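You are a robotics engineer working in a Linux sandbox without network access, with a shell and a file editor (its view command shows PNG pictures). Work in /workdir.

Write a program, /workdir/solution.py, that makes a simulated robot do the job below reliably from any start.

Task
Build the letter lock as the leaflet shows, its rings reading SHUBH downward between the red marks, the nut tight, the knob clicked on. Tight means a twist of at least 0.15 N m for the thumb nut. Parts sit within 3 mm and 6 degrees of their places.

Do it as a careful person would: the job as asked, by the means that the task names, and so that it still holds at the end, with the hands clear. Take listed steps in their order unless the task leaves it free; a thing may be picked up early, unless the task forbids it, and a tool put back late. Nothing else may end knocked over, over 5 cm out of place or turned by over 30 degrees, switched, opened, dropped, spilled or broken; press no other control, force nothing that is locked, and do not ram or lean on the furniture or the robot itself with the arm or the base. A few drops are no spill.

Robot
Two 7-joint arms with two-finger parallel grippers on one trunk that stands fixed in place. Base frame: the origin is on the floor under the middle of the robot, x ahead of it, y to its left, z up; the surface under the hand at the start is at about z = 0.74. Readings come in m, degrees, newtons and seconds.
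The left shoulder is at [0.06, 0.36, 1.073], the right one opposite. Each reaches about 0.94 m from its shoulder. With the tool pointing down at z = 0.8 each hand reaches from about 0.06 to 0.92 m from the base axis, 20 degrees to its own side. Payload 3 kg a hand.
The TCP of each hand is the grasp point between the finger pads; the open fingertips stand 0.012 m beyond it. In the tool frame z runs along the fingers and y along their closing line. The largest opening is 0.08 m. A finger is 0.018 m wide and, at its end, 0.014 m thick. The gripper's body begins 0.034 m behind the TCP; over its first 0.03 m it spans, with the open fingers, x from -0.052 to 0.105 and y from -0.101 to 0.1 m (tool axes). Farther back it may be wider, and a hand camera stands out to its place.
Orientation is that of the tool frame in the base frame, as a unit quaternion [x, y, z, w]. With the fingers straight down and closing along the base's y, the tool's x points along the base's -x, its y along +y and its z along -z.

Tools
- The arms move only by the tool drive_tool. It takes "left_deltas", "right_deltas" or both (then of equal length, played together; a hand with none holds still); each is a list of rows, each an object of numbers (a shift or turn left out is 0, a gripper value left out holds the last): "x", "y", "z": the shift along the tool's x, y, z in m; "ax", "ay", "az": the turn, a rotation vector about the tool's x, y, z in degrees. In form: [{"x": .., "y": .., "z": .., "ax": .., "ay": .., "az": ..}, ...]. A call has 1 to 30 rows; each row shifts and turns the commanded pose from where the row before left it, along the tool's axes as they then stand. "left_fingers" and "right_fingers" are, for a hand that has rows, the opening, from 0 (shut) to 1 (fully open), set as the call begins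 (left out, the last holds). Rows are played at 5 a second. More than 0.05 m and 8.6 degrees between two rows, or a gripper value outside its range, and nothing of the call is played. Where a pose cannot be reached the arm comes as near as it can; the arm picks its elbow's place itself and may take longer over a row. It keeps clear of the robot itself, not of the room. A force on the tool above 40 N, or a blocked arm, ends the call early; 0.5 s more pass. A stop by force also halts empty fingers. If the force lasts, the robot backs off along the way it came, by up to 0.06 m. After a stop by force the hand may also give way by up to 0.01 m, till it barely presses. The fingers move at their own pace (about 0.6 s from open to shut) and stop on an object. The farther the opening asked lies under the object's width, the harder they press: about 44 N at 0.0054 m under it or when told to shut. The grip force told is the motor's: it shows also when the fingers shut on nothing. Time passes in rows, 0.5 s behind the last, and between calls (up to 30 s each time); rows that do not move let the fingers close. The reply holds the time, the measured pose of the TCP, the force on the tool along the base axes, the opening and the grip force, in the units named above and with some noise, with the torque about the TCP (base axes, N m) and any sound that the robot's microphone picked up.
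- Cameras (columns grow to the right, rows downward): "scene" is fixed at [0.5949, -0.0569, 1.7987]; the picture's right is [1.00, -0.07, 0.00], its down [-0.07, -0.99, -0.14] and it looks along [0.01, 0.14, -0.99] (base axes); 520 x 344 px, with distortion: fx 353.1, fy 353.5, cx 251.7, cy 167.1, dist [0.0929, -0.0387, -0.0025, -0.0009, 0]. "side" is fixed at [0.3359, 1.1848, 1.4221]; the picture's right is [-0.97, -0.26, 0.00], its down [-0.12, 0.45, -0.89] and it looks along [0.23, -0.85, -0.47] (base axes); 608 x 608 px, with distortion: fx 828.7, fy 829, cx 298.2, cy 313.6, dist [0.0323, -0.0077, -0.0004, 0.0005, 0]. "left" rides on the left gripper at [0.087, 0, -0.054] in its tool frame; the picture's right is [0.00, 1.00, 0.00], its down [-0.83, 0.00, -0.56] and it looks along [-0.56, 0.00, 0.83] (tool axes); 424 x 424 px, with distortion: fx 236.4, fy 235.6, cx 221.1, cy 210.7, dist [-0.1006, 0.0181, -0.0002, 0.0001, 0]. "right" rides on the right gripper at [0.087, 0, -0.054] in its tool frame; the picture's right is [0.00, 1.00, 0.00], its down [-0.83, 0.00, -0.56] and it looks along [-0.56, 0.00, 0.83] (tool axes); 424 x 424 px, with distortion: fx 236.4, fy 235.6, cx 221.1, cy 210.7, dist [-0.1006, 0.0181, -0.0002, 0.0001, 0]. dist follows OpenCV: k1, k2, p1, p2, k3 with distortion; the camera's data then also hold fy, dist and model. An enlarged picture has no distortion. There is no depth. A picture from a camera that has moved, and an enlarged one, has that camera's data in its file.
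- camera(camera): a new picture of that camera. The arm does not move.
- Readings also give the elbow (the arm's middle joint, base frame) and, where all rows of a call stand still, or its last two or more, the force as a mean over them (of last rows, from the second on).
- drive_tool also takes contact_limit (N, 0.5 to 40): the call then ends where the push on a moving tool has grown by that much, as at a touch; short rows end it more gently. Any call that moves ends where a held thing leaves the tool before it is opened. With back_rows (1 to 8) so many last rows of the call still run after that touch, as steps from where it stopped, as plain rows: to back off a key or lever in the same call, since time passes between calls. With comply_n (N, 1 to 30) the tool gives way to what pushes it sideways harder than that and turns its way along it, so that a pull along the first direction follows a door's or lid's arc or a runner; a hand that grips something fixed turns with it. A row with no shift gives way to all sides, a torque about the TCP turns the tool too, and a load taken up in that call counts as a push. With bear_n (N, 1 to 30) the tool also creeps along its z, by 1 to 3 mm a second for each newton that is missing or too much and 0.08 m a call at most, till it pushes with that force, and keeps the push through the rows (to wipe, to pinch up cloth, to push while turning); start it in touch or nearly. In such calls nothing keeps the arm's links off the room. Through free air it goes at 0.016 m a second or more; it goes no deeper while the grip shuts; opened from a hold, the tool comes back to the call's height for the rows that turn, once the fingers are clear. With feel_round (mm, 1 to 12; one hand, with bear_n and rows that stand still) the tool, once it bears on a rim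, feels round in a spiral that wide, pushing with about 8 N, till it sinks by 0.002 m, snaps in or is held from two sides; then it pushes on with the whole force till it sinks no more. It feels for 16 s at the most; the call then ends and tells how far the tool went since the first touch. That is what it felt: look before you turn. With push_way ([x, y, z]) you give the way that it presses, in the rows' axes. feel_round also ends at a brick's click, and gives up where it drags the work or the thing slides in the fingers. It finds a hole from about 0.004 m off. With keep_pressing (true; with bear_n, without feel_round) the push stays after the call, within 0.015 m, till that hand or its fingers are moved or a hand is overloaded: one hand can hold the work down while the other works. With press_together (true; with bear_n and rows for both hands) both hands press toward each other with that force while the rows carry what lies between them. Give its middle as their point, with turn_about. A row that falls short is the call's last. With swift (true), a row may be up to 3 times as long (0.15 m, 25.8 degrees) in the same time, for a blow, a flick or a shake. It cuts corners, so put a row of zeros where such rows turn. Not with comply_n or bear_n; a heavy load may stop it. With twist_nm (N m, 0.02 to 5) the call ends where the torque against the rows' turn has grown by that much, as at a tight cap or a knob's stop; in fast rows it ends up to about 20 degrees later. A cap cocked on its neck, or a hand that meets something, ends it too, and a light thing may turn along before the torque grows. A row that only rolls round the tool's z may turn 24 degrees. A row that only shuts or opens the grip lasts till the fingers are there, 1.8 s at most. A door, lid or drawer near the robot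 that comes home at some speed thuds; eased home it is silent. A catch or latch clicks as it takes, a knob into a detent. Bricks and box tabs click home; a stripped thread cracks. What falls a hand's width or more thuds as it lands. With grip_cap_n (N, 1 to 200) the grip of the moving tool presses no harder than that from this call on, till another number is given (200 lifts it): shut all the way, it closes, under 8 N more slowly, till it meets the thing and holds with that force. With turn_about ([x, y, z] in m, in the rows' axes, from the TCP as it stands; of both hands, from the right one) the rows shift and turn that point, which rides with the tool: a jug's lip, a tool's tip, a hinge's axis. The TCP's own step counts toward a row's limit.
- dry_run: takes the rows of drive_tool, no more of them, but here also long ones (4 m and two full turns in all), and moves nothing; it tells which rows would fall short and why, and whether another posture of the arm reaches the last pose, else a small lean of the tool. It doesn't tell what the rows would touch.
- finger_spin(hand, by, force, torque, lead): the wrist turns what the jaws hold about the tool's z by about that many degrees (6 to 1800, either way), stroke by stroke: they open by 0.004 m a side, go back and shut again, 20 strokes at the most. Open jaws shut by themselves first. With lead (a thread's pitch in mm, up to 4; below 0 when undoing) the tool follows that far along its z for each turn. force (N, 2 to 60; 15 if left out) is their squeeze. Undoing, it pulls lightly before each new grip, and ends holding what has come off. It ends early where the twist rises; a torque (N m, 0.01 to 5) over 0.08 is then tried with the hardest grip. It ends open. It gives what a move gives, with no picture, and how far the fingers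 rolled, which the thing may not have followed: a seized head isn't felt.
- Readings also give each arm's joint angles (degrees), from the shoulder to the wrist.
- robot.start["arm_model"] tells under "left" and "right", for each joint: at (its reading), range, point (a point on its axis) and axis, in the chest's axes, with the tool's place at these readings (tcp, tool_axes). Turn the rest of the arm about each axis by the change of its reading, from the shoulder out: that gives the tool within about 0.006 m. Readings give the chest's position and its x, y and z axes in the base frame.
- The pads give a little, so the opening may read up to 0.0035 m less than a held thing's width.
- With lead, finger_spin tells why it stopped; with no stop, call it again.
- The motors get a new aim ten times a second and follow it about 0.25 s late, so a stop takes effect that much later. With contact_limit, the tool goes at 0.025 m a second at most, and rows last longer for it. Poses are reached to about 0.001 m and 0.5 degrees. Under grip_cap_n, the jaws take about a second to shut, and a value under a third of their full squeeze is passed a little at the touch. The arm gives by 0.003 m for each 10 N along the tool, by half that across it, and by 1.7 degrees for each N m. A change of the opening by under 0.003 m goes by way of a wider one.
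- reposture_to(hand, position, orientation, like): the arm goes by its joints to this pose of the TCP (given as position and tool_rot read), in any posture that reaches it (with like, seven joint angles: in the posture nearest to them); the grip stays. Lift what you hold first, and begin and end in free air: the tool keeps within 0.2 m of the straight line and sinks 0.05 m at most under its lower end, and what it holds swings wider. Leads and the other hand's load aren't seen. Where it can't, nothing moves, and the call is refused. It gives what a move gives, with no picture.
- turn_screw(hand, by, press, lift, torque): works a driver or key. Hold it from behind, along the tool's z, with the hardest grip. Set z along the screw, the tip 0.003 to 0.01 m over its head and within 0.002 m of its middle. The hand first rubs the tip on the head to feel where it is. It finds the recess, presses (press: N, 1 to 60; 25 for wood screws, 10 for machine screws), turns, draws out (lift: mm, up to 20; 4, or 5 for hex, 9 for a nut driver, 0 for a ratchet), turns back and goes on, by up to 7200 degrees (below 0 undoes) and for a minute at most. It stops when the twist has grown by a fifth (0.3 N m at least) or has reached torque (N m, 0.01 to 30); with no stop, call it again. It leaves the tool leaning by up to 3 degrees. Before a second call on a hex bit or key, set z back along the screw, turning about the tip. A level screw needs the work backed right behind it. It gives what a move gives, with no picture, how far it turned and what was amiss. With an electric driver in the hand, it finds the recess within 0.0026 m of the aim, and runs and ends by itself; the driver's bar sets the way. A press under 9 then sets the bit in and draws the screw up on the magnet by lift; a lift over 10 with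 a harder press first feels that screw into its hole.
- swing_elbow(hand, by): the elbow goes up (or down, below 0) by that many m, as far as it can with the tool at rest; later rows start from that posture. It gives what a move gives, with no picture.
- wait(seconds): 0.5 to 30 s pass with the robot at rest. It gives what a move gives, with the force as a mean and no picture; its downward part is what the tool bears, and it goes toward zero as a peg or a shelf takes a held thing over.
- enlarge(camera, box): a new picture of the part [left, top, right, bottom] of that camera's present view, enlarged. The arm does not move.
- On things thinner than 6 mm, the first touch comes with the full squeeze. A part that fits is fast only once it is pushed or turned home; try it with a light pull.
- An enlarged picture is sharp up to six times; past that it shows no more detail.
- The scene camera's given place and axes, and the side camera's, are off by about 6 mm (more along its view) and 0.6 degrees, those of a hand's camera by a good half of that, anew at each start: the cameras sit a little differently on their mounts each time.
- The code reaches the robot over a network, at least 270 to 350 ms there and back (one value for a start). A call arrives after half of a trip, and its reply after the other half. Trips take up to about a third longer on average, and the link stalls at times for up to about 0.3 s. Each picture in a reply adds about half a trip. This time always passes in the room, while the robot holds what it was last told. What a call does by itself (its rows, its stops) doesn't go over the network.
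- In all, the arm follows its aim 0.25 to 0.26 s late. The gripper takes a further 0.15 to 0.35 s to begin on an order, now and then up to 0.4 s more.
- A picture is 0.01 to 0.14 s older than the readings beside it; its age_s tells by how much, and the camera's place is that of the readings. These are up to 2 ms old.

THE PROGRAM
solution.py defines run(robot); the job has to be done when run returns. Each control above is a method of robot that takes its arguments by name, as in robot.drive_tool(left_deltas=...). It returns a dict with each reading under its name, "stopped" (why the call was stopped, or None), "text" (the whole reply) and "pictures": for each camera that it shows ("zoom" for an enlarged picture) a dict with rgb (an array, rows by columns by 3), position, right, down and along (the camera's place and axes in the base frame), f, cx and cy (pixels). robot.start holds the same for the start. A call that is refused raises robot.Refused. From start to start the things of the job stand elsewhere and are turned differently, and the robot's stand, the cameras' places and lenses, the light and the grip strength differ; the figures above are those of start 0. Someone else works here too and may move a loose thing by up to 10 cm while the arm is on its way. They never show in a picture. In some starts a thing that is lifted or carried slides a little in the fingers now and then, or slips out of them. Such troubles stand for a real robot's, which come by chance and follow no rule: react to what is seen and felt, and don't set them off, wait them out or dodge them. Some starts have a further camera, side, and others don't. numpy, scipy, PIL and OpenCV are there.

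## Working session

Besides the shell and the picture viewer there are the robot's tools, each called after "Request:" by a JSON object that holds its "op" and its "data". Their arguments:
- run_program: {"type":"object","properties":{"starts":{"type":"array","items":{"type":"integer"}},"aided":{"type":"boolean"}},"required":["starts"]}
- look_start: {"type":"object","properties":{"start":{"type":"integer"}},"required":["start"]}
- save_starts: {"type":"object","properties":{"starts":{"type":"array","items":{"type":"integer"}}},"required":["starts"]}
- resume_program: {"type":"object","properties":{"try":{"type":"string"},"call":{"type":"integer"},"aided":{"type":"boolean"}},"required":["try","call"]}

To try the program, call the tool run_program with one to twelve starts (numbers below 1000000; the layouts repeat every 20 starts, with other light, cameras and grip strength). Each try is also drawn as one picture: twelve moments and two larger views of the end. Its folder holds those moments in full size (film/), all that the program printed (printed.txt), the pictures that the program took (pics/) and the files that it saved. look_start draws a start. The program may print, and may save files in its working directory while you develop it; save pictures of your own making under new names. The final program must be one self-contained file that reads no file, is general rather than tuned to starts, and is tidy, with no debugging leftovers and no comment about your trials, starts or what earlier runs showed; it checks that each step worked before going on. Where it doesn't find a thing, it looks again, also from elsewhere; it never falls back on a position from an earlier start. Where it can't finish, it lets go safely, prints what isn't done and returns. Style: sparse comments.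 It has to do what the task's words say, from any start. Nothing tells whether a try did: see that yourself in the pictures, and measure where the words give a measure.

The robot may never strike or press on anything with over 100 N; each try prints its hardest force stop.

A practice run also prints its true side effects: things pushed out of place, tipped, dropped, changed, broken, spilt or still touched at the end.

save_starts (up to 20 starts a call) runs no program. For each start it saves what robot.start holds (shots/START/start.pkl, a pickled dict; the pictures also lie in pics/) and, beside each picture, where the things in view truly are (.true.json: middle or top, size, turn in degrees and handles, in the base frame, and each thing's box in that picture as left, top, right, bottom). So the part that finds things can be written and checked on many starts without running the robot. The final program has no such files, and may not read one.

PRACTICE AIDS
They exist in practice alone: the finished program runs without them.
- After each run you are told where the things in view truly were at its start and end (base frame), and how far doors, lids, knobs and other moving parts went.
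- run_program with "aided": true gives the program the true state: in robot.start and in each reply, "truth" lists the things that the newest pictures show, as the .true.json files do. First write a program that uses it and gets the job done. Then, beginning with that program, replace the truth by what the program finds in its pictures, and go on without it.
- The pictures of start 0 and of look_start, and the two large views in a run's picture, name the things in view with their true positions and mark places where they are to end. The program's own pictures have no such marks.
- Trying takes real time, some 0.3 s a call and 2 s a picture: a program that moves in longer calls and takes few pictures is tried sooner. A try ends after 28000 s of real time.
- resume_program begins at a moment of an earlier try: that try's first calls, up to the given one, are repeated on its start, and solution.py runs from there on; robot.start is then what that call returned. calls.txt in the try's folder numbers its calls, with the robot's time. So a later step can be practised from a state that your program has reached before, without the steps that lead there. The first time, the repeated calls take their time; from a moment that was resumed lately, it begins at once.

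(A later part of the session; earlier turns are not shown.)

```bash
cd /workdir && cat src/d_bench.py src/dd_plan.py
```

```text
def grid(half_x, half_y, z, step=0.006):
    return np.array([(x, y, z) for x in np.linspace(-half_x, half_x, int(2 * half_x / step) + 2)
                     for y in np.linspace(-half_y, half_y, int(2 * half_y / step) + 2)])


class Bench:
    """What is known of the mat and of the things on it."""
    NEST = grid(0.058, 0.04, 0.0085) + [0.018, 0, 0]
    HOLDERS = {"bar": grid(0.017, 0.017, 0.007), "plate": grid(0.04, 0.02, 0) + [0.018, 0, 0]}

    def __init__(self):
        self.mat_z = TABLE_Z + MAT_THICKNESS
        self.mat, self.mat_half = None, None
        self.base = None
        self.loose, self.built, self.missed, self.holders = [], [], [], {}

    @property
    def floor(self):
        return self.mat_z + CLEARANCE

    @property
    def levels(self):
        return [self.mat_z, self.mat_z - MAT_THICKNESS]

    @property
    def parts(self):
        return self.loose + self.built + [self.base]

    def find_mat(self, pictures):
        step, corner = 0.003, np.array([0.3, -0.75])
        places = np.dstack([*(np.indices((270, 500)) * step + corner[:, None, None]), np.full((270, 500), self.mat_z)])
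        mask = np.zeros(places.shape[:2], np.uint8)
        for picture in pictures:
            pixels = picture.project(places)
            mask |= picture.shows(pixels) & is_mat(picture.sample(cv2.blur(picture.rgb, (5, 5)), pixels))
        _, labels, stats, _ = cv2.connectedComponentsWithStats(cv2.morphologyEx(mask, cv2.MORPH_OPEN, np.ones((5, 5))))
        if len(stats) < 2 or stats[1:, cv2.CC_STAT_AREA].max() * step ** 2 < 0.05:
            raise Trouble("the mat was not found")
        cells = np.argwhere(labels == 1 + stats[1:, cv2.CC_STAT_AREA].argmax()) * step + corner
        skew = (cv2.minAreaRect(cells.astype(np.float32))[2] + 45) % 90 - 45
        axes = turn("z", skew)
        low, high = np.percentile(cells @ axes[:2, :2], [0.3, 99.7], axis=0)
        self.mat, self.mat_half = pose(axes @ np.r_[(low + high) / 2, 0], axes), (high - low) / 2 + MAT_RIM

    def inside_mat(self, points):
        return (self.mat_half - np.abs(apply(np.linalg.inv(self.mat), points)[..., :2])).min(axis=-1)

    def level(self, points):
        return np.where(self.inside_mat(points) > 0, *self.levels)

    def before_leaflet(self, points):
        """Distance from the plane in which the leaflet leans back behind the mat."""
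        local = apply(np.linalg.inv(self.mat), points) - [self.mat_half[0] + 0.046, 0, self.levels[1]]
        return local @ [-np.cos(np.radians(30)), 0, np.sin(np.radians(30))]

    def supports(self, part):
        """Whether there is something to lie on where the part seems to be."""
        on_mat = part.bottom > np.mean(self.levels)
        on_lock = self.base and gap(part.middle, self.base.middle) < 0.055
        return (self.inside_mat(part.middle) * (1 if on_mat else -1) > -0.008 and self.before_leaflet(part.middle) > 0
                and (on_lock or part.bottom < self.mat_z + 0.02))

    def failures(self, part):
        """How often the hand has failed to get a part that seemed to lie like this."""
        return sum(np.linalg.norm(other.middle - part.middle) < 0.004
                   and angle_between(other.frame[:3, 2], part.frame[:3, 2]) < 20 for other in self.missed)

    def likelihood(self, part):
        """How plausible a pose is (0 to 1): not sunk into the ground, seldom above it, and not yet tried in vain."""
        cloud = part.cloud
        height = (cloud[:, 2] - np.where(self.inside_mat(cloud) > MAT_RIM, *self.levels)).min()
        return np.interp(height / MM, [-4, -2, 2, 4], [0.4, 1, 1, 0.95]) * 0.92 ** self.failures(part)

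    def allows(self, part):
        return self.supports(part) and not (self.base and gap(part.middle, self.base.middle) < 0.045)

    def knows(self, part):
        return any(other.kind.replace("base", "plate") == part.kind and not other.doubted and other.tilt < 3
                   and np.linalg.norm(other.middle - part.middle) < 0.005 for other in self.parts)

    def admits(self, part):
        return self.supports(part) and not self.knows(part)

    def update(self, picture):
        """Takes over the parts that the picture shows and forgets those that it should show."""
        found = find_upright(picture, FACES, self.levels, self.allows)
        self.loose = found + [old for old in self.loose
                              if not picture.shows(picture.project(old.cloud), 8).all()
                              and not any(new.overlaps(old) for new in found)]
        return found

    def put(self, part):
        """Adds a loose part in place of what it was mistaken for."""
        self.loose = [part] + [old for old in self.loose if np.linalg.norm(old.middle - part.middle) > 0.008
                               and not (old.doubted and old.overlaps(part))]
        return part

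    def obstacles(self, ignored):
        rim = grid(*self.mat_half, self.mat_z)
        rim = rim[np.isclose(np.abs(rim[:, :2]), self.mat_half).any(axis=1)]
        clouds = [part.cloud for part in self.parts if part is not ignored] + list(self.holders.values())
        return np.vstack(clouds + [apply(self.mat, rim), apply(self.base.frame, self.NEST)])

    def clearance(self, tools, opening, ignored=None):
        """How far the hand keeps from everything at each tool frame; the fingertips may come close from above."""
        boxes, points = hand_boxes(opening), self.obstacles(ignored)
        points = points[np.linalg.norm(points - tools[0][:3, 3], axis=1) < 0.16]
        corners, tips, room = box_corners(boxes), np.arange(8 * len(boxes)) < 16, []
        for tool in tools:
            placed = apply(tool, corners)
            high = apply(np.linalg.inv(tool), points[points[:, 2] > placed[:, 2].min() - 0.0005])
            room.append(min(box_distance(boxes, high).min(initial=1), self.before_leaflet(placed).min(),
                            (placed[:, 2] - self.level(placed) + 0.02 * tips).min()))
        return np.array(room)

    def free_spots(self, part):
        """Places on the mat with room round them, the roomiest near the lock first."""
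        points = self.obstacles(part)
        spots = apply(self.mat, grid(*(self.mat_half - 0.04), self.mat_z, 0.02))
        room = np.array([np.linalg.norm(points[:, :2] - spot[:2], axis=1).min() for spot in spots])
        room -= np.linalg.norm(part.shape.cloud[:, :2], axis=1).max()
        merit = np.minimum(room, 0.045) - 0.1 * np.linalg.norm(spots - self.base.frame[:3, 3] + [0.1, 0, 0], axis=1)
        chosen = []
        for index in np.argsort(-merit):
            if room[index] > 0.015 and all(gap(spots[index], other) > 0.05 for other in chosen):
                chosen.append(spots[index])
        return chosen[:12]


class Grip:
    """Where the pads may take a part, in mm: its width there, the place on it and the room under the fingertips."""

    def __init__(self, width, height, room, along=0, yaws=range(-180, 180, 5)):
        self.width, self.room, self.yaws = width * MM, room * MM, yaws
        self.middle = np.array([along, 0, height]) * MM
        self.opening = self.width + SPARE

    def hold(self, part, yaw, lean):
        """The tool frame, in the part's own, that clears the ground as the part lies now and as it will stand."""
        axes, place = tool_axes(yaw, lean), self.middle
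        tips = fingertips(self.opening) @ axes.T
        for up in [part.frame[2, :3], UP][:2 if abs(lean) <= MAX_DIRECT_LEAN else 1]:
            way = up - (up @ axes[:, 1]) * axes[:, 1]
            lack = (part.shape.cloud @ up).min() + self.room - ((tips + place) @ up).min()
            place = place + max(lack, 0) * way / (way @ up)
        return pose(place, axes)

    def takes(self, part, hold):
        """Whether the pads cover their place and nothing else of the hand touches the part."""
        to_tool = np.linalg.inv(hold)
        boxes = np.vstack([hand_boxes(self.width + 0.001), hand_boxes(self.opening)[:2]])
        return (np.abs(apply(to_tool, self.middle)).max() < 0.011
                and box_distance(boxes, apply(to_tool, part.shape.cloud)).min() > 0)


LEANS = (0, 15, 30, 40)
MAX_DIRECT_LEAN = 100
# A part's first grip is the one with which it is mounted.
GRIPS = {"hub": [Grip(22, 6.5, 3), Grip(32, 0.7, 1.2)], "ring": [Grip(44, 5.2, 1.6)], "spacer": [Grip(26, 4, 1.4)],
         "bar": [Grip(13, 67, 1.5)], "plate": [Grip(28, 4, 1.2, 34, (-180, 0)), Grip(48, 4, 1.2)],
         "nut": [Grip(30.4, 6, 3.2)], "knob": [Grip(17, 7, 3)]}
MEETING_PLACE = np.array([0.5, 0.0, 1.0])


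class Plan:
    """One way to take a part: the arm, the grip and the tool's frame on the part, and where it will go."""

    def __init__(self, arm, part, grip, hold, cost, goal=None):
        self.arm, self.part, self.grip, self.hold, self.cost, self.goal = arm, part, grip, hold, cost, goal

    @property
    def tool(self):
        return self.part.frame @ self.hold

    @property
    def lean(self):
        return round(np.degrees(np.arctan2(self.hold[2, 0], -self.hold[2, 2])))


class Planner:
    def __init__(self, bench, arms):
        self.bench, self.arms, self.failed = bench, arms, []

    def costs(self, tools, opening, ignored=None):
        """How awkward each tool frame is for each arm."""
        tools = np.array(tools)
        room = self.bench.clearance(tools, opening, ignored)
        cost = np.where(room > 0.0025, 150 * np.maximum(0.012 - room, 0), np.inf)
        for tool in self.failed:
            near = np.linalg.norm(tools[:, :3, 3] - tool[:3, 3], axis=1) < 0.012
            cost += 4 * near * (tools[:, :3, 1] @ tool[:3, 1]) ** 6
        costs, free = np.tile(cost, (2, 1)), np.isfinite(cost)
        for arm, row in zip(self.arms, costs if free.any() else []):
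            raised = [arm.raised(tool, self.bench.floor) for tool in tools[free]]
            strain = np.maximum(arm.chain.inverse(tools[free])[1], arm.chain.inverse(raised)[1])
            row[free] += np.where(strain < 1.6, 2 * strain + 3 * strain ** 3, np.inf)
            row += 3 * gap(tools[0, :3, 3], arm.chain.points[0])
        return costs

    def direct(self, part, step, ignored=None):
        """The easiest way to carry an upright part to its seat with one grip, if there is one."""
        grip, seat = GRIPS[part.kind][0], self.bench.base.frame @ step.seat
        yaws, shape = np.array(grip.yaws), (2, len(step.leans), len(grip.yaws))
        holds = np.array([grip.hold(part, yaw, lean) for lean in step.leans for yaw in yaws])
        pick, place = (self.costs(frame @ holds, grip.opening, ignored or part).reshape(shape)
                       for frame in (part.frame, seat))
        spin = wrap(yaws[None] - yaws[:, None])
        if step.letter or part.spin:
            extra = np.where(spin == 0, 0, np.inf if part.spin else 8 + 0.02 * np.abs(spin))
        else:
            extra = 0.002 * np.abs(wrap(spin + bearing(seat[:3, 0]) - bearing(part.frame[:3, 0])))
        total = pick[..., None] + place[..., None, :] + extra
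        if not np.isfinite(total.min()):
            return None
        arm, lean, start, end = np.unravel_index(total.argmin(), total.shape)
        return Plan(self.arms[arm], part, grip, holds[lean * len(yaws) + start], total.min(),
                    seat @ pose(axes=turn("z", spin[start, end])))

    def picks(self, part):
        """All the ways to take the part as it lies, the easiest first."""
        plans = []
        for rank, grip in enumerate(GRIPS[part.kind]):
            ways = [(yaw, lean) for yaw in grip.yaws if yaw % 10 == 0 for lean in range(-180, 180, 5)]
            ups = np.array([part.frame[2, :3] @ tool_axes(*way) for way in ways])
            holds = [grip.hold(part, *way) for way, up in zip(ways, ups) if up[2] < -0.6 and abs(up[1]) < 0.45]
            holds = [hold for hold in holds if grip.takes(part, hold)]
            for arm, costs in zip(self.arms, self.costs(part.frame @ holds, grip.opening, part) if holds else []):
                plans += [Plan(arm, part, grip, hold, cost + rank + 10 * abs((part.frame @ hold)[2, 1]))
                          for hold, cost in zip(holds, costs) if np.isfinite(cost)]
        return sorted(plans, key=lambda plan: plan.cost)

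    def spots(self, part, step):
        """Free places on the mat, those first from which the part can go straight to its seat."""
        axes = (self.bench.base.frame @ step.seat)[:3, :3]
        spots = [pose(spot, axes) for spot in self.bench.free_spots(part)]
        good = (spot for spot in spots if self.direct(Part(part.kind, spot), step, part))
        return list(itertools.islice(good, 4)) or spots

    def rest(self, plan, spots):
        """The easiest frame in which to leave the part on one of the spots: upright, or so nearly that it settles."""
        part, best = plan.part, (np.inf, None)
        tips = (0,) if part.kind == "bar" or part.spin else (0, -9, 9, -18, 18)
        ways = [(spin, tip) for spin in ((0, -20, 20) if part.spin else range(-180, 180, 20)) for tip in tips]
        attitude = [turn("z", spin) @ rotation(tip * plan.hold[:3, 1]) for spin, tip in ways]
        extra = [0.3 * abs(tip) + 0.05 * abs(spin) * bool(part.spin) for spin, tip in ways]
        for spot in spots if abs(plan.lean) <= MAX_DIRECT_LEAN else []:
            goals = np.array([spot @ pose(-(part.shape.cloud @ axes[2]).min() * UP, axes) for axes in attitude])
            costs = self.costs(goals @ plan.hold, plan.grip.opening, part)[self.arms.index(plan.arm)] + extra
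            if costs.min() < best[0]:
                best = costs.min(), goals[costs.argmin()]
        return best[1]

    def handovers(self, plan):
        """Ways for the other hand to take the part from its top: plans whose goals are where the hands meet."""
        taker, upright = self.arms[1 - self.arms.index(plan.arm)], Part(plan.part.kind, np.eye(4))
        giver = apply(plan.hold, box_points(hand_boxes(plan.grip.opening)[:8]))
        side = np.sign(taker.home[1, 3])
        meetings = np.array([pose(MEETING_PLACE, turn("z", 90 * side + heading) @ turn("y", tilt) @ turn("z", spin))
                             for heading in (-25, 0, 25) for tilt in (50, 70, 90, 110) for spin in range(0, 360, 15)])

        def effort(arm, hold):
            joints, strain = arm.chain.inverse(meetings @ hold)
            return strain + 0.01 * np.abs(joints[:, 5] - 85)

        giving = np.where(side * (meetings @ plan.hold)[:, 1, 2] > 0.5, effort(plan.arm, plan.hold), np.inf)
        best = {}
        for grip in GRIPS[upright.kind]:
            for yaw, lean in itertools.product((yaw for yaw in grip.yaws if yaw % 10 == 0), (0, 20)):
                hold = grip.hold(upright, yaw, lean)
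                boxes = np.vstack([hand_boxes(grip.opening), hand_boxes(grip.width)[:2]])
                room = box_distance(boxes, apply(np.linalg.inv(hold), giver)).min()
                if room > 0.003 and grip.takes(upright, hold):
                    costs = giving + effort(taker, hold) + 0.005 * lean + 80 * max(0.006 - room, 0)
                    for group, index in enumerate(costs.reshape(-1, 24).argmin(axis=1) + np.arange(0, len(costs), 24)):
                        if costs[index] < (best[group].cost if group in best else 2):
                            best[group] = Plan(taker, plan.part, grip, hold, costs[index], meetings[index])
        return sorted(best.values(), key=lambda option: option.cost)

    def relay(self, part, spots):
        """A plan that takes the part so that it can be left upright on one of the spots, and the handovers it needs."""
        picks = {}
        for plan in self.picks(part):
            picks.setdefault((plan.arm, plan.grip, plan.lean), plan)
        for plan in sorted(picks.values(), key=lambda plan: plan.cost + 0.05 * abs(plan.lean)):
            if self.rest(plan, spots) is not None:
                return plan, []
        for plan in sorted(picks.values(), key=lambda plan: plan.cost - 0.05 * abs(plan.lean)):
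            options = self.handovers(plan)[:6] if abs(plan.lean) > MAX_DIRECT_LEAN else []
            options = [option for option in options if self.rest(option, spots) is not None]
            if options:
                return plan, options
        raise Trouble(f"the {part.kind} cannot be reached")
```

```bash
cd /workdir && cat src/e_job.py
```

```text
WORD = "SHUBH"
NUT_TWIST = 0.25
THREAD_PITCH = 1.25
TIP_HEIGHT = 0.097
LETTER_TOLERANCE = 1.2
ATTEMPTS = 12
MAT_SURVEY = (0.55, 0.78), (0.42, 0.21, 0.0, -0.21, -0.42)
TABLE_SURVEY = (0.36, 0.59, 0.8), (0.54, 0.32, 0.11, -0.11, -0.32, -0.54)


class Step:
    """A part's seat on the base, the height at which it starts to enter, and the last stretch that takes force."""

    def __init__(self, kind, height, mouth=TIP_HEIGHT, along=0.0, letter=None, leans=LEANS, forced=0.0):
        self.kind, self.letter, self.leans, self.depth, self.forced = kind, letter, leans, mouth - height, forced
        self.seat = pose([along, 0, height], turn("z", -90 if letter else 0))

    def __str__(self):
        return f"ring {self.letter}" if self.letter else self.kind


def leaflet():
    steps = []
    for level, letter in enumerate(reversed(WORD)):
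        foot = Plate.height + level * SHAPES["hub"].height
        steps += [Step("hub", foot), Step("ring", foot + 0.0014, foot + SHAPES["hub"].height, letter=letter)]
    return steps + [Step("spacer", 0.07), Step("bar", 0.001, 0.008, Plate.span), Step("plate", 0.078),
                    Step("nut", 0.086, leans=(0,), forced=0.008), Step("knob", 0.087, along=Plate.span, forced=0.003)]


class Lookout:
    """Moves the hand cameras about to find the parts."""

    def __init__(self, bench, arms):
        self.bench, self.arms, self.active = bench, arms, arms[0]
        self.demand = 1.0

    def use(self, arm):
        """Sends all arms but this one out of the way."""
        self.active = arm or self.active
        for other in self.arms:
            if other is not arm and other.off(other.home) > 0.02:
                other.travel(other.home, self.bench.floor)
        return arm

    def overview(self, place, distance=0.30, half=0.125, **options):
        arm = self.use(min(self.arms, key=lambda arm: gap(place, arm.chain.points[0])))
        arm.travel(arm.best_viewpoint(place, distance, rise=8, **options), self.bench.floor)
        return arm, arm.look(place, half)

    def side_view(self, arm, place, half, round_by=0, distance=0.19):
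        wanted = unit(turn("z", round_by) @ unit((place - arm.chain.points[0]) * [1, 1, 0]) - UP)
        self.use(arm).travel(arm.best_viewpoint(place, distance, wanted, rise=-10), self.bench.floor)
        return arm.look(place, half)

    def survey(self, xs, ys):
        return [self.overview(np.array([x, y, self.bench.mat_z]), 0.34, 0.15, yaws=(-90, 0, 90))
                for row, y in enumerate(ys) for x in (xs[::-1] if row % 2 else xs)]

    def map_parts(self, views, kinds=FACES):
        self.bench.loose = distinct([part for _, picture in views
                                     for part in find_upright(picture, kinds, self.bench.levels, self.bench.allows)])
        note("map", " ".join(f"{p.kind[:2]}{p.support * 100:.0f}" for p in sorted(self.bench.loose, key=lambda p: p.kind)))  #D

    def calibrate(self, arm):
        """Finds how the arm's camera is mounted from views all round a hub or ring; returns the mat's height."""
        side = np.sign(arm.home[1, 3])
        parts = sorted(self.bench.loose, key=lambda part: gap(part.middle, [0.55, 0.2 * side]))
        for part in [part for part in parts if part.frame[2, 3] == self.bench.mat_z][:4]:
            pictures = []
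            for yaw, lean, distance, rise in ((-70, 0, 0.22, 0), (-70, 30, 0.22, 0), (0, 10, 0.34, 25),
                                              (0, -10, 0.22, -20), (70, 0, 0.22, 0), (85, 40, 0.2, -15),
                                              (85, 40, 0.33, 20)):
                tool = arm.viewpoint(part.middle, distance, side * yaw, lean, rise)[0]
                if arm.chain.inverse([arm.raised(tool, self.bench.floor)])[1][0] < 1:
                    self.use(arm).travel(tool, self.bench.floor)
                    pictures.append(arm.look(part.middle, part.shape.radius + 0.016))
            if len(pictures) >= 5:
                mounting, frame, support = fit_mounting(pictures, part.shape, part.frame, arm.mounting)
                note("cal", arm.side, mounting[:3, 3] / MM, rotation_vector(mounting[:3, :3]), frame[:3, 3] / MM, support)  #D
                if support > 0.5:
                    arm.mounting = mounting
                    return frame[2, 3]
        raise Trouble(f"the {arm.side} camera could not be calibrated")

    def find_base(self):
        plates = sorted((part for part in self.bench.loose if part.kind == "plate"), key=lambda part: part.middle[0])
        for round_by, rough in itertools.product((0, 60, -60), plates):
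            arm, above = self.overview(rough.middle, 0.26, 0.07)
            for part in find_upright(above, ["plate"], self.bench.levels, self.bench.allows):
                aslant = self.side_view(arm, part.middle + 0.04 * UP, 0.07, round_by, 0.26)
                guess = shifted(part.frame, (self.bench.mat_z + STANDS["base"] - part.frame[2, 3]) * UP)
                frame, support = fit_shape([above, aslant], SHAPES["base"], guess, SLIDE + RISE + SPIN)
                tip = fit_shape([aslant], TIP, shifted(frame, (TIP_HEIGHT - TIP.height) * UP), SLIDE, 0.002)[1]
                note("base", frame[:3, 3] / MM, bearing(frame[:3, 0]), support, tip)  #D
                if support > 0.33 and tip > 0.33:
                    self.bench.base = Part("base", pose([*frame[:2, 3], guess[2, 3]], frame[:3, :3]))
                    self.bench.loose = [part for part in self.bench.loose if self.bench.allows(part)]
                    return
        raise Trouble("the spindle was not found")

    def prepare(self, survey):
        self.use(None)
        views = self.survey(*survey)
        self.bench.find_mat([picture for _, picture in views])
        self.map_parts(views, ["ring", "hub"])
        self.bench.mat_z = min(self.calibrate(arm) for arm in self.arms[::-1])
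        for arm, picture in views:
            picture.mount(arm.mounting)
        self.map_parts(views)
        self.find_base()

    def locate(self, step, astray):
        """A loose part for this step, as fresh pictures show it; one that went astray near that place comes first."""
        part = self.find_astray(step, [self.overview(astray)]) if astray is not None else None
        part = part or self.find_known(step)
        for survey in (MAT_SURVEY, TABLE_SURVEY):
            if not part:
                views = self.survey(*survey)
                self.map_parts(views)
                part = self.find_known(step)
        part = part or self.find_astray(step, views)
        if not part:
            self.demand *= 0.75
            raise Trouble(f"no {step.kind} was found")
        return part

    def find_known(self, step):
        def rank(part):
            by_lock = gap(part.middle, self.bench.base.middle) < 0.085
            return (part.middle[0] + 0.3 * abs(part.middle[1]) - 2 * min(part.clarity, 0.85) - 0.2 * by_lock
                    + 0.2 * self.bench.failures(part))

        for old in sorted((part for part in self.bench.loose if part.kind == step.kind), key=rank):
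            arm, above = self.overview(old.middle)
            found = [part for part in self.bench.update(above) if part.kind == step.kind]
            for part in sorted(found, key=lambda part: gap(part.middle, old.middle)):
                seen = self.examine(arm, part, above, step.letter)
                if seen:
                    return seen
                part.doubted = True
        return None

    def find_astray(self, step, views):
        bench, places = self.bench, []
        levels = bench.levels + [part.cloud[:, 2].max() for part in bench.built[-1:]]
        for arm, above in views:
            for guesses in find_fallen(above, step.kind, levels, bench.admits):
                taken = any(other.overlaps(guesses[0]) and not other.doubted for other in bench.parts)
                places.append((guesses[0].clarity * (0.7 if taken else 1), arm, above, guesses))
        for merit, arm, above, guesses in sorted(places, key=lambda place: -place[0])[:5 + len(views) // 2]:
            aslant = [self.side_view(arm, guesses[0].middle, guesses[0].size + 0.025, angle) for angle in (-50, 50)]
            part = settle(above, aslant, guesses, bench.likelihood)
            note("astray", step.kind, merit, part.middle / MM, "tilt", part.tilt, part.clarity, bench.knows(part))  #D
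            show(aslant[0], [(part.shape, part.frame)])  #D
            if part.clarity > 0.62 * self.demand and not bench.knows(part):
                if part.tilt > 4:
                    return bench.put(part)
                level = Part(part.kind, pose(part.frame[:3, 3], turn("z", bearing(part.frame[:3, 0]))))
                seen = self.examine(arm, level, above, step.letter)
                if seen:
                    return seen
        return None

    def examine(self, arm, part, above, letter):
        """Confirms a part that lies flat from the side and finds what it stands on and how it is turned."""
        freedom, bench = SLIDE + RISE + part.spin, self.bench
        for round_by in (0, 55):
            aslant = self.side_view(arm, part.middle, part.size + 0.014, round_by)
            seen = part.fitted([aslant], freedom, 0.009)
            change = orientation(aslant, seen, letter) if seen.clarity > 0.4 * self.demand else None
            if change is not None:
                seen = Part(part.kind, seen.frame @ change).fitted([aslant], freedom)
            note("examine", part.kind, seen.frame[:3, 3] / MM, seen.clarity, "tilt", seen.tilt)  #D
            show(aslant, [(part.shape, seen.frame)])  #D
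            if change is not None and seen.clarity > 0.65 * self.demand:
                seen = Part(part.kind, part.frame @ change).fitted([above, aslant], freedom, 0.009)
                drops = np.array(bench.levels + [bench.mat_z + STANDS.get(part.kind, 0)]) - seen.bottom
                if np.abs(drops).min() < 0.003:
                    seen.frame = shifted(seen.frame, drops[np.abs(drops).argmin()] * UP)
                return bench.put(seen)
        return None

    def seated(self, step):
        """The step's part if it is on its seat or just over it, a ring with its x to its letter."""
        seat = Part(step.kind, shifted(self.bench.base.frame @ step.seat, step.forced / 2 * UP))
        freedom = [(1, 0, 0, 0, 0, 0), (0, 1, 0, 0, 0, 0), (0, 0, 0.3 + step.forced / MM, 0, 0, 0)] + seat.spin
        for round_by in (0, 55):
            picture = self.side_view(self.active, seat.middle, seat.size + 0.014, round_by)
            part = seat.fitted([picture], freedom, 0.003 + step.forced / 2)
            note("seated", (part.frame - self.bench.base.frame @ step.seat)[:3, 3] / MM, part.clarity)  #D
            show(picture, [(part.shape, part.frame)])  #D
            if part.clarity > 0.55 and gap(part.middle, seat.middle) < 0.0035:
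                change = orientation(picture, part, step.letter) if step.letter else np.eye(4)
                if change is not None and change[2, 2] > 0:
                    place = seat.frame[:3, 3] + (part.frame - seat.frame)[2, 3] * UP * bool(step.forced)
                    return Part(step.kind, pose(place, (part.frame @ change)[:3, :3]))
        return None


class Job:
    def __init__(self, robot):
        self.bench, self.arms = Bench(), [Arm(robot, "left"), Arm(robot, "right")]
        self.lookout, self.planner = Lookout(self.bench, self.arms), Planner(self.bench, self.arms)
        self.steps = leaflet()
        self.source, self.astray = None, None
        self.faults = Trouble, robot.Refused, ValueError, cv2.error

    def take(self, plan):
        arm, part, across = self.lookout.use(plan.arm), plan.part, plan.tool[:3, 1]
        way = unit(UP - across[2] * across)
        arm.travel(shifted(plan.tool, 0.035 * way), self.bench.floor, opening=plan.grip.opening)
        arm.move([shifted(plan.tool, 0.035 * way)], step=0.02, rest=1)
        seen = part.fitted([arm.look(part.middle, part.size + 0.016)], SLIDE + RISE + part.spin, 0.008)
        note("pick", part.kind, arm.side, bearing(-plan.tool[:3, 0]), plan.lean, (seen.frame - part.frame)[:3, 3] / MM, seen.clarity, "cost", plan.cost)  #D
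        if seen.clarity < 0.45 * self.lookout.demand or gap(seen.middle, part.middle) > 0.003:
            raise Trouble(f"the {part.kind} is no longer where it was seen")
        part.frame = pose([*seen.frame[:2, 3], part.frame[2, 3]], seen.frame[:3, :3])
        self.planner.failed.append(plan.tool)
        self.grip(plan, part.frame, way)
        self.planner.failed.pop()
        self.bench.missed.clear()
        self.bench.loose.remove(part)
        self.source = part.frame
        if part.kind in STANDS and part.bottom > self.bench.mat_z + 0.002 and part.tilt < 3:
            self.bench.holders[part.kind] = apply(part.frame, Bench.HOLDERS[part.kind])

    @staticmethod
    def grip(plan, frame, way):
        arm, kind, tool = plan.arm, plan.part.kind, frame @ plan.hold
        if not (arm.steer(tool, [0.02, 0.006], 0.003, 4, way) and arm.steer(tool, [0.002, 0], 0.0007, 4, way)):
            if (arm.pose - tool)[:3, 3] @ way > 0.002:
                raise Trouble(f"the fingers met something on their way to the {kind}")
            arm.move([shifted(arm.aim, 0.0007 * way)])
        held = np.linalg.inv(arm.pose) @ frame
        held[1, 3] = 0
        arm.set_fingers(0)
        note("grip", arm.opening / MM, arm.reading("gripper_force"), arm.reading("ft_force"))  #D
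        if not -0.0045 < arm.opening - plan.grip.width < 0.002:
            raise Trouble(f"the grip on the {kind} failed")
        arm.held, arm.grip = Part(kind, held), plan.grip

    def lift(self, arm):
        arm.move([shifted(arm.aim, 0.02 * UP)], step=0.004)

    def release(self, arm):
        arm.let_go()
        arm.move([shifted(arm.aim, 0.015 * UP)], step=0.005)

    def put_down(self, arm, goal):
        part, tool = Part(arm.held.kind, goal, arm.held.support), goal @ np.linalg.inv(arm.held.frame)
        arm.travel(tool, self.bench.floor)
        arm.move([shifted(tool, 0.03 * UP)], step=0.02)
        if arm.steer(tool, [0.005], 0.003, 4):
            arm.steer(tool, [-0.006], 0.0005, 2.5)
        note("put", goal[:3, 3] / MM, part.tilt, (arm.pose - tool)[:3, 3] / MM)  #D
        self.release(arm)
        self.astray = part.middle if part.tilt > 20 else None
        self.bench.put(Part(part.kind, goal, PLAIN_SUPPORT[part.kind]))

    @staticmethod
    def meet(giver, options):
        """Brings the hands face to face in the first of the ways that both arms can go."""
        for plan in options:
            try:
                giver.swing(plan.goal @ np.linalg.inv(giver.held.frame))
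                plan.arm.set_fingers(plan.grip.opening)
                plan.arm.swing(giver.pose @ giver.held.frame @ plan.hold @ pose(-0.1 * UP))
                return plan
            except Refusal:
                continue
        raise Trouble("the hands cannot meet")

    def hand_over(self, giver, options):
        """Turns the part over by passing it to the other hand; returns the plan by which that now holds it."""
        giver.travel(giver.home, self.bench.floor)
        try:
            plan = self.meet(giver, options)
            frame = giver.pose @ giver.held.frame
            self.grip(plan, frame, -(frame @ plan.hold)[:3, 2])
            giver.let_go()
            return plan
        finally:
            for arm in sorted(self.arms, key=lambda arm: bool(arm.held)):
                if not arm.held:
                    arm.let_go()
                if gap(arm.pose[:3, 3], MEETING_PLACE) < 0.15:
                    arm.follow([arm.aim @ pose(-0.06 * UP)], step=0.01)
                    arm.swing(arm.home)

    def relay(self, part, step):
        """Moves a part to a free spot and leaves it upright there."""
        spots = self.planner.spots(part, step)
        plan, handovers = self.planner.relay(part, spots)
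        self.take(plan)
        self.lift(plan.arm)
        if handovers:
            plan = self.hand_over(plan.arm, handovers)
        goal = self.planner.rest(plan, spots)
        if goal is None:
            raise Trouble(f"there is no place for the {part.kind}")
        self.put_down(self.lookout.use(plan.arm), goal)

    @staticmethod
    def check_hold(arm, picture):
        """Measures where the part now sits between the fingers."""
        tool, to_tool = arm.pose, np.linalg.inv(arm.pose)
        expected = Part(arm.held.kind, tool @ arm.held.frame)

        def behind_hand(points):
            x, y, z = apply(to_tool, points).T
            return (np.abs(y) > arm.grip.width / 2 - 0.001) & (np.abs(x + 0.008) < 0.022) | (z < -0.026 - 0.39 * x)

        part = expected.fitted([picture], SLIDE, 0.002, behind_hand)
        note("hold", (part.frame - expected.frame)[:3, 3] / MM, part.clarity, arm.opening / MM, truth_of(expected, tool))  #D
        show(picture, [(part.shape, part.frame)])  #D
        if part.clarity < 0.6 or gap(part.middle, expected.middle) > 0.002:
            x, y, z = tool[:3, :3].T
            freedom = [(*(3 * x), 0, 0, 0), (*(0.5 * y), 0, 0, 0), (*(2 * z), 0, 0, 0), (0, 0, 0, *(2 * y))]
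            slid = expected.fitted([picture], freedom, 0.008, behind_hand)
            note("SLID", (slid.frame - expected.frame)[:3, 3] / MM, rotation_vector(slid.frame[:3, :3] @ expected.frame[:3, :3].T), slid.clarity)  #D
            show(picture, [(part.shape, slid.frame)])  #D
            part = slid if slid.clarity > part.clarity + 0.1 else part
        if part.clarity < 0.42:
            raise Trouble(f"the {part.kind} has shifted in the fingers")
        arm.held.frame = to_tool @ part.frame

    @staticmethod
    def lower(arm, tool, depth):
        """Slides the held part from over the mouth down to its seat, shifting it a little where it catches."""
        arm.steer(tool, [depth + 0.005, depth + 0.002], 0.001, 4)
        slow = np.arange(depth - 0.001, max(depth - 0.014, 0.002), -0.003)
        fast = np.linspace(depth - 0.013, 0.003, int(depth / 0.025) + 2)[1:] if depth > 0.017 else []
        for aside in [np.zeros(3), *circle(0.0008, 0, 4), *circle(0.0016, 0, 7)]:
            aimed, height = shifted(tool, aside), arm.pose[2, 3] - tool[2, 3]
            if (arm.steer(aimed, [h for h in slow if h < height], 0.0005, 4)
                    and arm.steer(aimed, [h for h in fast if h < height], 0.002, 6)):
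                arm.steer(aimed, [-0.008], 0.0004, 2.5)
            height = arm.pose[2, 3] - tool[2, 3]
            note("lower", (arm.pose - tool)[:3, 3] / MM, arm.reading("ft_force"))  #D
            if height < 0.004:
                return
            arm.move([shifted(arm.aim, 0.002 * UP)], step=0.001)
        raise Trouble(f"the {arm.held.kind} stopped {height / MM:.0f} mm over its seat")

    def mount(self, arm, step, seat):
        """Carries the held part to the lock, lines it up with the spindle or the bar and lowers it."""
        tip = shifted(seat, (self.bench.base.frame[2, 3] + TIP_HEIGHT - TIP.height - seat[2, 3]) * UP)
        tool = seat @ np.linalg.inv(arm.held.frame)
        back = -unit(tool[:3, 0] * [1, 1, 0]) * (arm.held.shape.radius + 0.012)
        arm.travel(shifted(tool, back), tip[2, 3] + 0.022)
        picture = arm.look(apply(arm.pose, arm.held.middle) - 0.25 * back, arm.held.size + 0.022)
        self.check_hold(arm, picture)
        if step.kind not in ("bar", "plate"):
            frame, support = fit_shape([picture], TIP, tip, SLIDE, 0.002)
            note("tip", (frame - tip)[:3, 3] / MM, support)  #D
            if support > 0.5 and gap(frame[:3, 3], tip[:3, 3]) < 0.003:
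                seat = shifted(seat, frame[:3, 3] - tip[:3, 3])
                self.bench.base.frame = shifted(self.bench.base.frame, frame[:3, 3] - tip[:3, 3])
        tool = shifted(seat, step.forced * UP) @ np.linalg.inv(arm.held.frame)
        arm.move([shifted(tool, (arm.aim[2, 3] - tool[2, 3]) * UP)], step=0.01)
        if not arm.steer(tool, [step.depth - step.forced + 0.008], 0.003, 4):
            raise Trouble(f"the {step} met something on its way down")
        self.lower(arm, tool, step.depth - step.forced)

    @staticmethod
    def screw(arm, seat):
        """Tells whether the nut is down and resists the twist; if not, runs it down."""
        turns = ((arm.pose @ arm.held.frame)[2, 3] - seat[2, 3]) / THREAD_PITCH / MM
        before = arm.reading("ft_torque")[2]
        resisted = arm.follow([arm.aim @ pose(axes=turn("z", 30))], swing=1.2, twist_nm=NUT_TWIST)
        note("twist", turns, before, arm.reading("ft_torque")[2], bool(resisted), arm.opening / MM)  #D
        if arm.lost:
            raise Trouble("the nut slipped out of the fingers")
        if turns < 2.5 and (resisted or abs(arm.reading("ft_torque")[2] - before) > NUT_TWIST):
            return True
        arm.held, spin = None, dict(hand=arm.side, force=15, torque=NUT_TWIST)
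        if resisted:  # It has started askew.
            arm.call("finger_spin", by=-120, lead=-THREAD_PITCH, **spin)
        for _ in range(max(int(turns), 0) + 2):
            stopped = arm.call("finger_spin", by=360, lead=THREAD_PITCH, **spin)
            arm.aim = arm.pose
            note("spin", arm.pose[:3, 3] / MM, arm.opening / MM, arm.reply["fingers rolled"], arm.reply["strokes"], arm.reply.get("heard"))  #D
            if stopped:
                break
        return False

    @staticmethod
    def click(arm):
        """Presses the knob on till it holds against a light pull."""
        for force in (8, 16, 26):
            arm.follow([shifted(arm.aim, -0.008 * UP)], step=0.0005, contact_limit=force)
            home = arm.pose[2, 3]
            note("click", arm.pose[:3, 3] / MM, arm.reply.get("heard"))  #D
            resisted = arm.follow([shifted(arm.aim, 0.004 * UP)], step=0.0004, contact_limit=2.5)
            note("pull", arm.pose[:3, 3] / MM, bool(resisted), arm.reply.get("heard"))  #D
            if resisted and not arm.lost and arm.pose[2, 3] < home + 0.0015:
                arm.follow([shifted(arm.aim, -0.004 * UP)], step=0.0005, contact_limit=4)
                return True
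        raise Trouble("the knob does not click on")

    def advance(self, step, part, on_seat):
        """Mounts and fastens the part, or else gets it nearer to that; tells whether it is fast."""
        plan = self.planner.direct(part, step) if part.tilt < 3 else None
        self.astray = part.middle if on_seat or part.tilt >= 3 and self.bench.failures(part) < 2 else None
        self.bench.missed.append(Part(part.kind, part.frame))
        if not plan:
            self.relay(part, step)
            return False
        self.take(plan)
        arm, twist = plan.arm, wrap(bearing(plan.goal[:3, 0]) - bearing(part.frame[:3, 0]))
        if on_seat and step.letter and abs(twist) < 15:
            axis = pose((arm.aim @ arm.held.frame)[:3, 3])
            arm.move([axis @ pose(axes=turn("z", twist)) @ np.linalg.inv(axis) @ arm.aim], swing=1, rest=2)
        elif not (on_seat and step.forced):
            self.lift(arm)
            self.mount(arm, step, plan.goal)
        self.astray = plan.goal[:3, 3]
        fast = self.screw(arm, plan.goal) if step.kind == "nut" else step.kind != "knob" or self.click(arm)
        self.release(arm)
        return fast

    def recover(self, step):
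        """Leaves both hands empty, with whatever they held set down."""
        for arm in self.arms:
            if arm.held and not arm.lost:
                stuck = arm.follow([arm.raised(arm.aim, self.bench.floor)], step=0.004, contact_limit=8)
                if not stuck:
                    plan = Plan(arm, arm.held, arm.grip, np.linalg.inv(arm.held.frame), 0)
                    goal = self.planner.rest(plan, self.planner.spots(arm.held, step))
                    self.put_down(arm, self.source if goal is None else goal)
            if arm.held:
                self.astray = np.r_[arm.pose[:2, 3], self.bench.mat_z]
            arm.let_go()

    def fit(self, step):
        """Works on a step till a fresh look shows it done."""
        tried = fast = troubled = False
        self.lookout.demand, tolerance = 1.0, LETTER_TOLERANCE
        for _ in range(ATTEMPTS):
            try:
                if troubled:
                    self.recover(step)
                troubled, part = False, self.lookout.seated(step) if tried else None
                seat = self.bench.base.frame @ step.seat
                if part and step.letter:  #D
                    note("letter", wrap(bearing(part.frame[:3, 0]) - bearing(seat[:3, 0])))  #D
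                if part and self.is_done(step, part.frame, seat, fast, tolerance):
                    self.bench.built.append(Part(step.kind, seat))
                    self.astray = None
                    return
                tried, fast, tolerance = True, False, tolerance + 0.4 * bool(part)
                found = self.bench.put(part) if part else self.lookout.locate(step, self.astray)
                fast = self.advance(step, found, bool(part))
            except self.faults as trouble:
                print(f"{step}: {trouble}")
                note("TROUBLE", repr(trouble))  #D
                troubled = True
                if self.lookout.demand < 0.5:
                    break
        raise Trouble(f"the {step} could not be fitted")

    @staticmethod
    def is_done(step, frame, seat, fast, tolerance):
        if step.forced:
            return fast and frame[2, 3] < seat[2, 3] + 0.003
        return not step.letter or angle_between(frame[:3, 0], seat[:3, 0]) < tolerance

    def prepare(self):
        for survey in (MAT_SURVEY, TABLE_SURVEY, MAT_SURVEY):
            try:
                return self.lookout.prepare(survey)
            except self.faults as trouble:
                print(trouble)
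                note("TROUBLE", repr(trouble))  #D
        raise Trouble("the work place was not recognised")

    def finish(self):
        """Sets down whatever is held and takes both hands clear."""
        for _ in range(3):
            try:
                if len(self.bench.built) < len(self.steps) and self.bench.base:
                    self.recover(self.steps[len(self.bench.built)])
                return self.lookout.use(None)
            except self.faults as trouble:
                print(trouble)
        return None
```

```bash
cd /workdir && cat final_tail.py final.sh mk.sh build.sh devtail.py injtail.py dev.py lg.sh
```

```text
def run(robot):
    job = Job(robot)
    try:
        job.prepare()
        for step in job.steps:
            job.fit(step)
        print("The lock is built.")
    except Trouble as trouble:
        print(f"Giving up, as {trouble}. Not done:", ", ".join(map(str, job.steps[len(job.bench.built):])))
    finally:
        job.finish()
#!/bin/bash
cd /workdir; cat src/*.py final_tail.py | grep -v '#D$' > solution.py; python3 -c "import solution" && wc -l solution.py; awk 'length>120 {print FILENAME": "FNR": "length}' solution.py; grep -n 'note(\|show(\|truth' solution.py
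#!/bin/bash
# mk.sh LAST [state.pkl] : dev build
cd /workdir; python3 - "$@" <<'P' > /tmp/cfg.py
import sys,zlib,base64
print("LAST =",sys.argv[1])
print("STATE =",repr(base64.b64encode(zlib.compress(open(sys.argv[2],'rb').read())).decode()) if len(sys.argv)>2 else None)
P
./build.sh /tmp/cfg.py devtail.py
#!/bin/bash
cd /workdir; cat src/*.py > core.py; cat core.py "$@" > solution.py; python3 -c "import solution" && wc -l solution.py
import pickle, base64, zlib, time, sys
np.set_printoptions(precision=1, suppress=True, linewidth=200)
LOG = []
class Proxy:
    def __init__(s, robot): s.r = robot; s.n = 0; s.start = robot.start; s.Refused = robot.Refused; s.t = 0; s.last = robot.start
    def __getattr__(s, name):
        f = getattr(s.r, name)
        def call(**k):
            s.n += 1; out = INJECT(f, k) if name == 'drive_tool' else f(**k); s.t = out.get('time_s', s.t); s.last = out
            if name == 'enlarge': open('sides.txt', 'a').write(k['camera'] + '\n')
            if out.get('stopped') or out.get('heard'):
                LOG.append(f"   [{s.n} {name}] {str(out.get('stopped'))[:110]} " + ('HEARD ' + str(out['heard']) if out.get('heard') else ''))
            return out
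        return call
PX = None
INJECT = lambda f, k: f(**k)
def note(*a):
    LOG.append(f"{PX.n:4d} {PX.t:6.1f} " + ' '.join(f"{x:.2f}" if isinstance(x, (float, np.floating)) else str(x) for x in a))
    open('log.txt', 'w').write('\n'.join(LOG) + '\n')
SHOWN = []
NAMES={'steel hub':'hub','letter ring':'ring','copper spacer':'spacer','shackle bar':'bar','end plate':'plate','thumb nut':'nut','bar knob':'knob','lock spindle':'base'}
def truth_of(part, tool):
    T = [t for t in PX.last.get('truth') or [] if NAMES.get(t['name']) == part.kind]
    if not T: return ''
    t = min(T, key=lambda t: np.linalg.norm(t['centre'] - part.middle))
    f = unit(tool[:3, 0] * [1, 1, 0]); d = (t['centre'] - part.middle) / MM
    return f"TRUE fwd {d @ f:.1f} side {d @ tool[:3, 1]:.1f} up {d[2]:.1f} tilt {t['tilt']}"
def show(pic, items):
    im = pic.rgb[..., ::-1].copy()
    for shape, frame in items:
        for p in pic.project(apply(frame, visible_edges(pic, shape, frame)[:, :3])):
            cv2.circle(im, tuple(np.round(p * 4).astype(int)), 3, (0, 255, 0), -1, cv2.LINE_AA, 2)
    cv2.imwrite(f'fit_{PX.n:04d}_{len(SHOWN):03d}.jpg', im); SHOWN.append(1)
    pickle.dump(({k: v for k, v in pic.__dict__.items() if k not in ('gx', 'gy', 'grain')}, [f for _, f in items]), open(f'fit_{PX.n:04d}.pkl', 'wb'))
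def snapshot(job, index):
    b = job.bench
    P = lambda parts: [(p.kind, p.frame, p.support) for p in parts]
    st = dict(index=index, n=PX.n, bench={k: v for k, v in b.__dict__.items() if k not in ('base', 'loose', 'built')}, base=P([b.base]), loose=P(b.loose), built=P(b.built),
              arms=[dict(mounting=a.mounting, aim=a.aim, reply={k: v for k, v in a.reply.items() if k.startswith(a.side)}) for a in job.arms],
              start={k: (v if k != 'pictures' else {s: dict(v[s], rgb=np.zeros((424, 424, 0))) for s in ('left', 'right')}) for k, v in PX.start.items() if k in ('arm_model', 'pictures', 'chest position', 'chest axes')})
    T = PX.last.get('truth') or []
    R = sorted((t['centre'][2], t['yaw']) for t in T if t['name'] == 'letter ring' and gap(t['centre'], b.base.frame[:3, 3]) < .01)
    if R: note('yaws', [float(wrap(y - [-112.5, 67.5, 157.5, -112.5, -22.5][int(round((z - .7785) / .0124)) % 5])) for z, y in R], [t['yaw'] for t in T if t['name'] == 'lock spindle'])
    pickle.dump(st, open(f'state_{index:02d}.pkl', 'wb')); note('== step', index, job.steps[index] if index < len(job.steps) else 'end', 'call', PX.n)
def begin(robot):
    global PX
    PX = Proxy(robot)
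    if not STATE: PX.job = Job(PX); return PX.job, None
    st = pickle.loads(zlib.decompress(base64.b64decode(STATE)))
    PX.start = dict(robot.start, **st['start'], **st['arms'][0]['reply'], **st['arms'][1]['reply']); PX.n = st['n']
    job = Job(PX); b = job.bench; b.__dict__.update(st['bench'])
    b.base = Part(*st['base'][0]); b.loose = [Part(*p) for p in st['loose']]; b.built = [Part(*p) for p in st['built']]
    for a, d in zip(job.arms, st['arms']): a.__dict__.update(d)
    return job, st['index']
def run(robot):
    job, first = begin(robot)
    try:
        if first is None: job.prepare(); first = 0
        for index in range(first, min(LAST, len(job.steps))):
            snapshot(job, index); job.fit(job.steps[index])
        snapshot(job, index + 1)
    except Exception as e:
        import traceback; note(traceback.format_exc()); print(repr(e))
    job.finish(); note('finished')
    print(PX.n, PX.t)
DROP = dict(left=None, rng=None, count=0)
_lift = Job.lift
def lift(self, arm):
    if DROP['rng'] is None: DROP['rng'] = np.random.default_rng(int(PX.start['left_position'][0] * 1e4) + SEED)
    rng = DROP['rng']; p = {'hub': .2, 'ring': .2}.get(arm.held.kind, .4)
    DROP['left'] = None
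    _lift(self, arm)
    if rng.random() < p and DROP['count'] < 5: DROP['left'] = rng.choice([0, 1, 1, 1, 1, 2, 2])
Job.lift = lift
def INJECT(f, k):
    side = 'left' if 'left_deltas' in k else 'right'; arm = PX.job.arms[side == 'right']
    if DROP['left'] is None or not arm.held or 'contact_limit' in k or side + '_fingers' in k: return f(**k)
    if DROP['left'] > 0: DROP['left'] -= 1; return f(**k)
    DROP['left'] = None; DROP['count'] += 1; key = side + '_deltas'; rows = k[key]; i = int(DROP['rng'].integers(0, len(rows)))
    if i: f(**{key: rows[:i]}); PX.n += 1
    zero = [dict(x=0.0)]
    f(**{key: (rows[i:i + 3] + zero * 3)[:4], side + '_fingers': float((arm.opening + .008) / .08)})
    out = dict(f(**{key: zero * 4, side + '_fingers': 0.0})); PX.n += 2
    T = [t for t in PX.r.camera(camera='scene').get('truth') or [] if NAMES.get(t['name']) == arm.held.kind]
    known = [p.middle for p in PX.job.bench.parts]
    T = [t for t in T if min(np.linalg.norm(t['centre'] - m) for m in known) > .004]
    note('INJECT', arm.held.kind, 'at', np.array(out[side + '_position']) / MM, [(np.array(t['centre']) / MM, t['tilt']) for t in T])
    out['stopped'] = 'the held thing left the tool (injected)'
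    return out
from core import *
import pickle,time,sys,glob
from montage import montage
np.set_printoptions(precision=2,suppress=True,linewidth=200)
def repic(d,m=None):
    n=d['nominal']
    p=Picture(dict(rgb=d['rgb'],f=d['focal'],cx=d['centre'][0],cy=d['centre'][1],position=n[:3,3],right=n[:3,0],down=n[:3,1],along=n[:3,2]),np.linalg.inv(n)@d['frame'] if m is None else m)
    return p
def overlay(pic,items,s=1,hidden=None):
    im=cv2.resize(pic.rgb[...,::-1],None,fx=s,fy=s,interpolation=cv2.INTER_CUBIC)
    for shape,frame in items:
        e=visible_edges(pic,shape,frame,hidden)
        for p in pic.project(apply(frame,e[:,:3])): cv2.circle(im,tuple(np.round(((p+.5)*s-.5)*4).astype(int)),3,(0,255,0),-1,cv2.LINE_AA,2)
    return im
NAMES={'steel hub':'hub','letter ring':'ring','copper spacer':'spacer','shackle bar':'bar','end plate':'plate','thumb nut':'nut','bar knob':'knob','lock spindle':'base'}
import json,os,core
from PIL import Image
core.note=lambda *a:None
def loadpic(run,n,m=None):
    d=json.load(open(f'{run}/pics/{n:03d}_zoom.json'));d['rgb']=np.array(Image.open(f'{run}/pics/{n:03d}_zoom.png').convert('RGB'))
    return Picture(d,np.eye(4) if m is None else m)
def calls(run): return open(f'{run}/calls.txt').read().splitlines()
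def zooms(run):
    ns=sorted(int(os.path.basename(f)[:3]) for f in glob.glob(f'{run}/pics/*_zoom.png'))
    sides=open(f'{run}/sides.txt').read().split() if os.path.exists(f'{run}/sides.txt') else ['left']*6+['right']*200
    return list(zip(ns,sides))
def state(run,i=0): return pickle.load(open(f'{run}/state_{i:02d}.pkl','rb'))
def bench_of(st):
    b=Bench();b.__dict__.update(st['bench']);return b
def runpics(run):
    st=state(run);M=dict(left=st['arms'][0]['mounting'],right=st['arms'][1]['mounting'])
    return {n:(lambda n=n,s=s:loadpic(run,n,M[s])) for n,s in zooms(run)}
#!/bin/bash
# lg.sh run [from-step-regex] : compact log
sed 's/np.float64//g; s/stopped in row/row/; s/the force on the tool changed by as much as was asked.*/contact/' $1/log.txt | grep -v 'steer\|^  File\|^    ' | cut -c1-${W:-150}
```

```bash
cd /workdir && ls runs | tail -30; for r in runs/014_* runs/015_*; do echo "$r: $(grep -h ' letter ' $r/log.txt | awk '{print $4}' | tr '\n' ' ')  | $(grep yaws $r/log.txt | tail -1 | cut -c12-)"; done
```

```text
010_start6
011_start6
012_start10
012_start2
012_start3
012_start4
012_start5
012_start6
012_start7
012_start9
013_start10
013_start11
013_start13
013_start14
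014_start0
014_start10
014_start19
014_start2
014_start3
014_start8
015_start13
015_start15
015_start16
015_start18
015_start21
015_start23
015_start31
015_start32
015_start34
015_start37
runs/014_start0: 0.46 0.73 0.15 -0.07 0.49   | 
runs/014_start10: 0.38 -0.06 -0.28 0.48 -0.01   | 
runs/014_start19: -0.06 -0.12 -0.24 0.20 -1.03   | 
runs/014_start2: 0.20 -0.02 -3.21 0.01 -0.07 0.28   | 
runs/014_start3: -3.28 2.36 -0.26 -0.50 -0.04 -0.82   | 
runs/014_start8: 0.53 0.36 -2.26 2.30 -0.53   | 
runs/015_start13: 0.54 -0.33 0.05 0.16 0.12   |  yaws [-0.5, 0.5, 0.5, 0.5, 0.5] [-89.0]
runs/015_start15: -4.14 0.36 3.29 0.59 0.46 -0.04   |  yaws [-0.5, 0.5, 0.5, -0.5] [-90.0]
runs/015_start16: 0.34 -0.06 -5.79 -0.65 -0.30 1.55 -0.59   |  yaws [4.5, 4.5, -1.5, -1.5, -1.5] [-91.0]
runs/015_start18: 0.33 0.05 -0.18 0.80 -1.01   |  yaws [-1.5, -0.5, -0.5, 0.5, -1.5] [-91.0]
runs/015_start21: 4.00 0.15 0.84 0.10 0.87   |  yaws [0.5, 0.5, 0.5, 0.5] [-90.0]
runs/015_start23: -0.09 0.08 0.46 0.36 -0.29   |  yaws [-0.5, -0.5, 0.5, -0.5, 0.5] [-91.0]
runs/015_start31: -0.47 0.35 -0.47 -0.50 0.05   |  yaws [-1.5, -1.5, -1.5, -1.5, -0.5] [-90.0]
runs/015_start32: 0.33 0.91 -0.04 -0.23   |  yaws [0.5, 0.5, -0.5, -0.5] [-90.0]
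runs/015_start34: 0.13 0.71 -0.34 0.13 -1.09   |  yaws [0.5, 0.5, -0.5, 0.5, -0.5] [-90.0]
runs/015_start37: -0.05 0.02 0.26 -0.21 -0.46   |  yaws [0.5, -0.5, -0.5, -2.5, -1.5] [-91.0]
```

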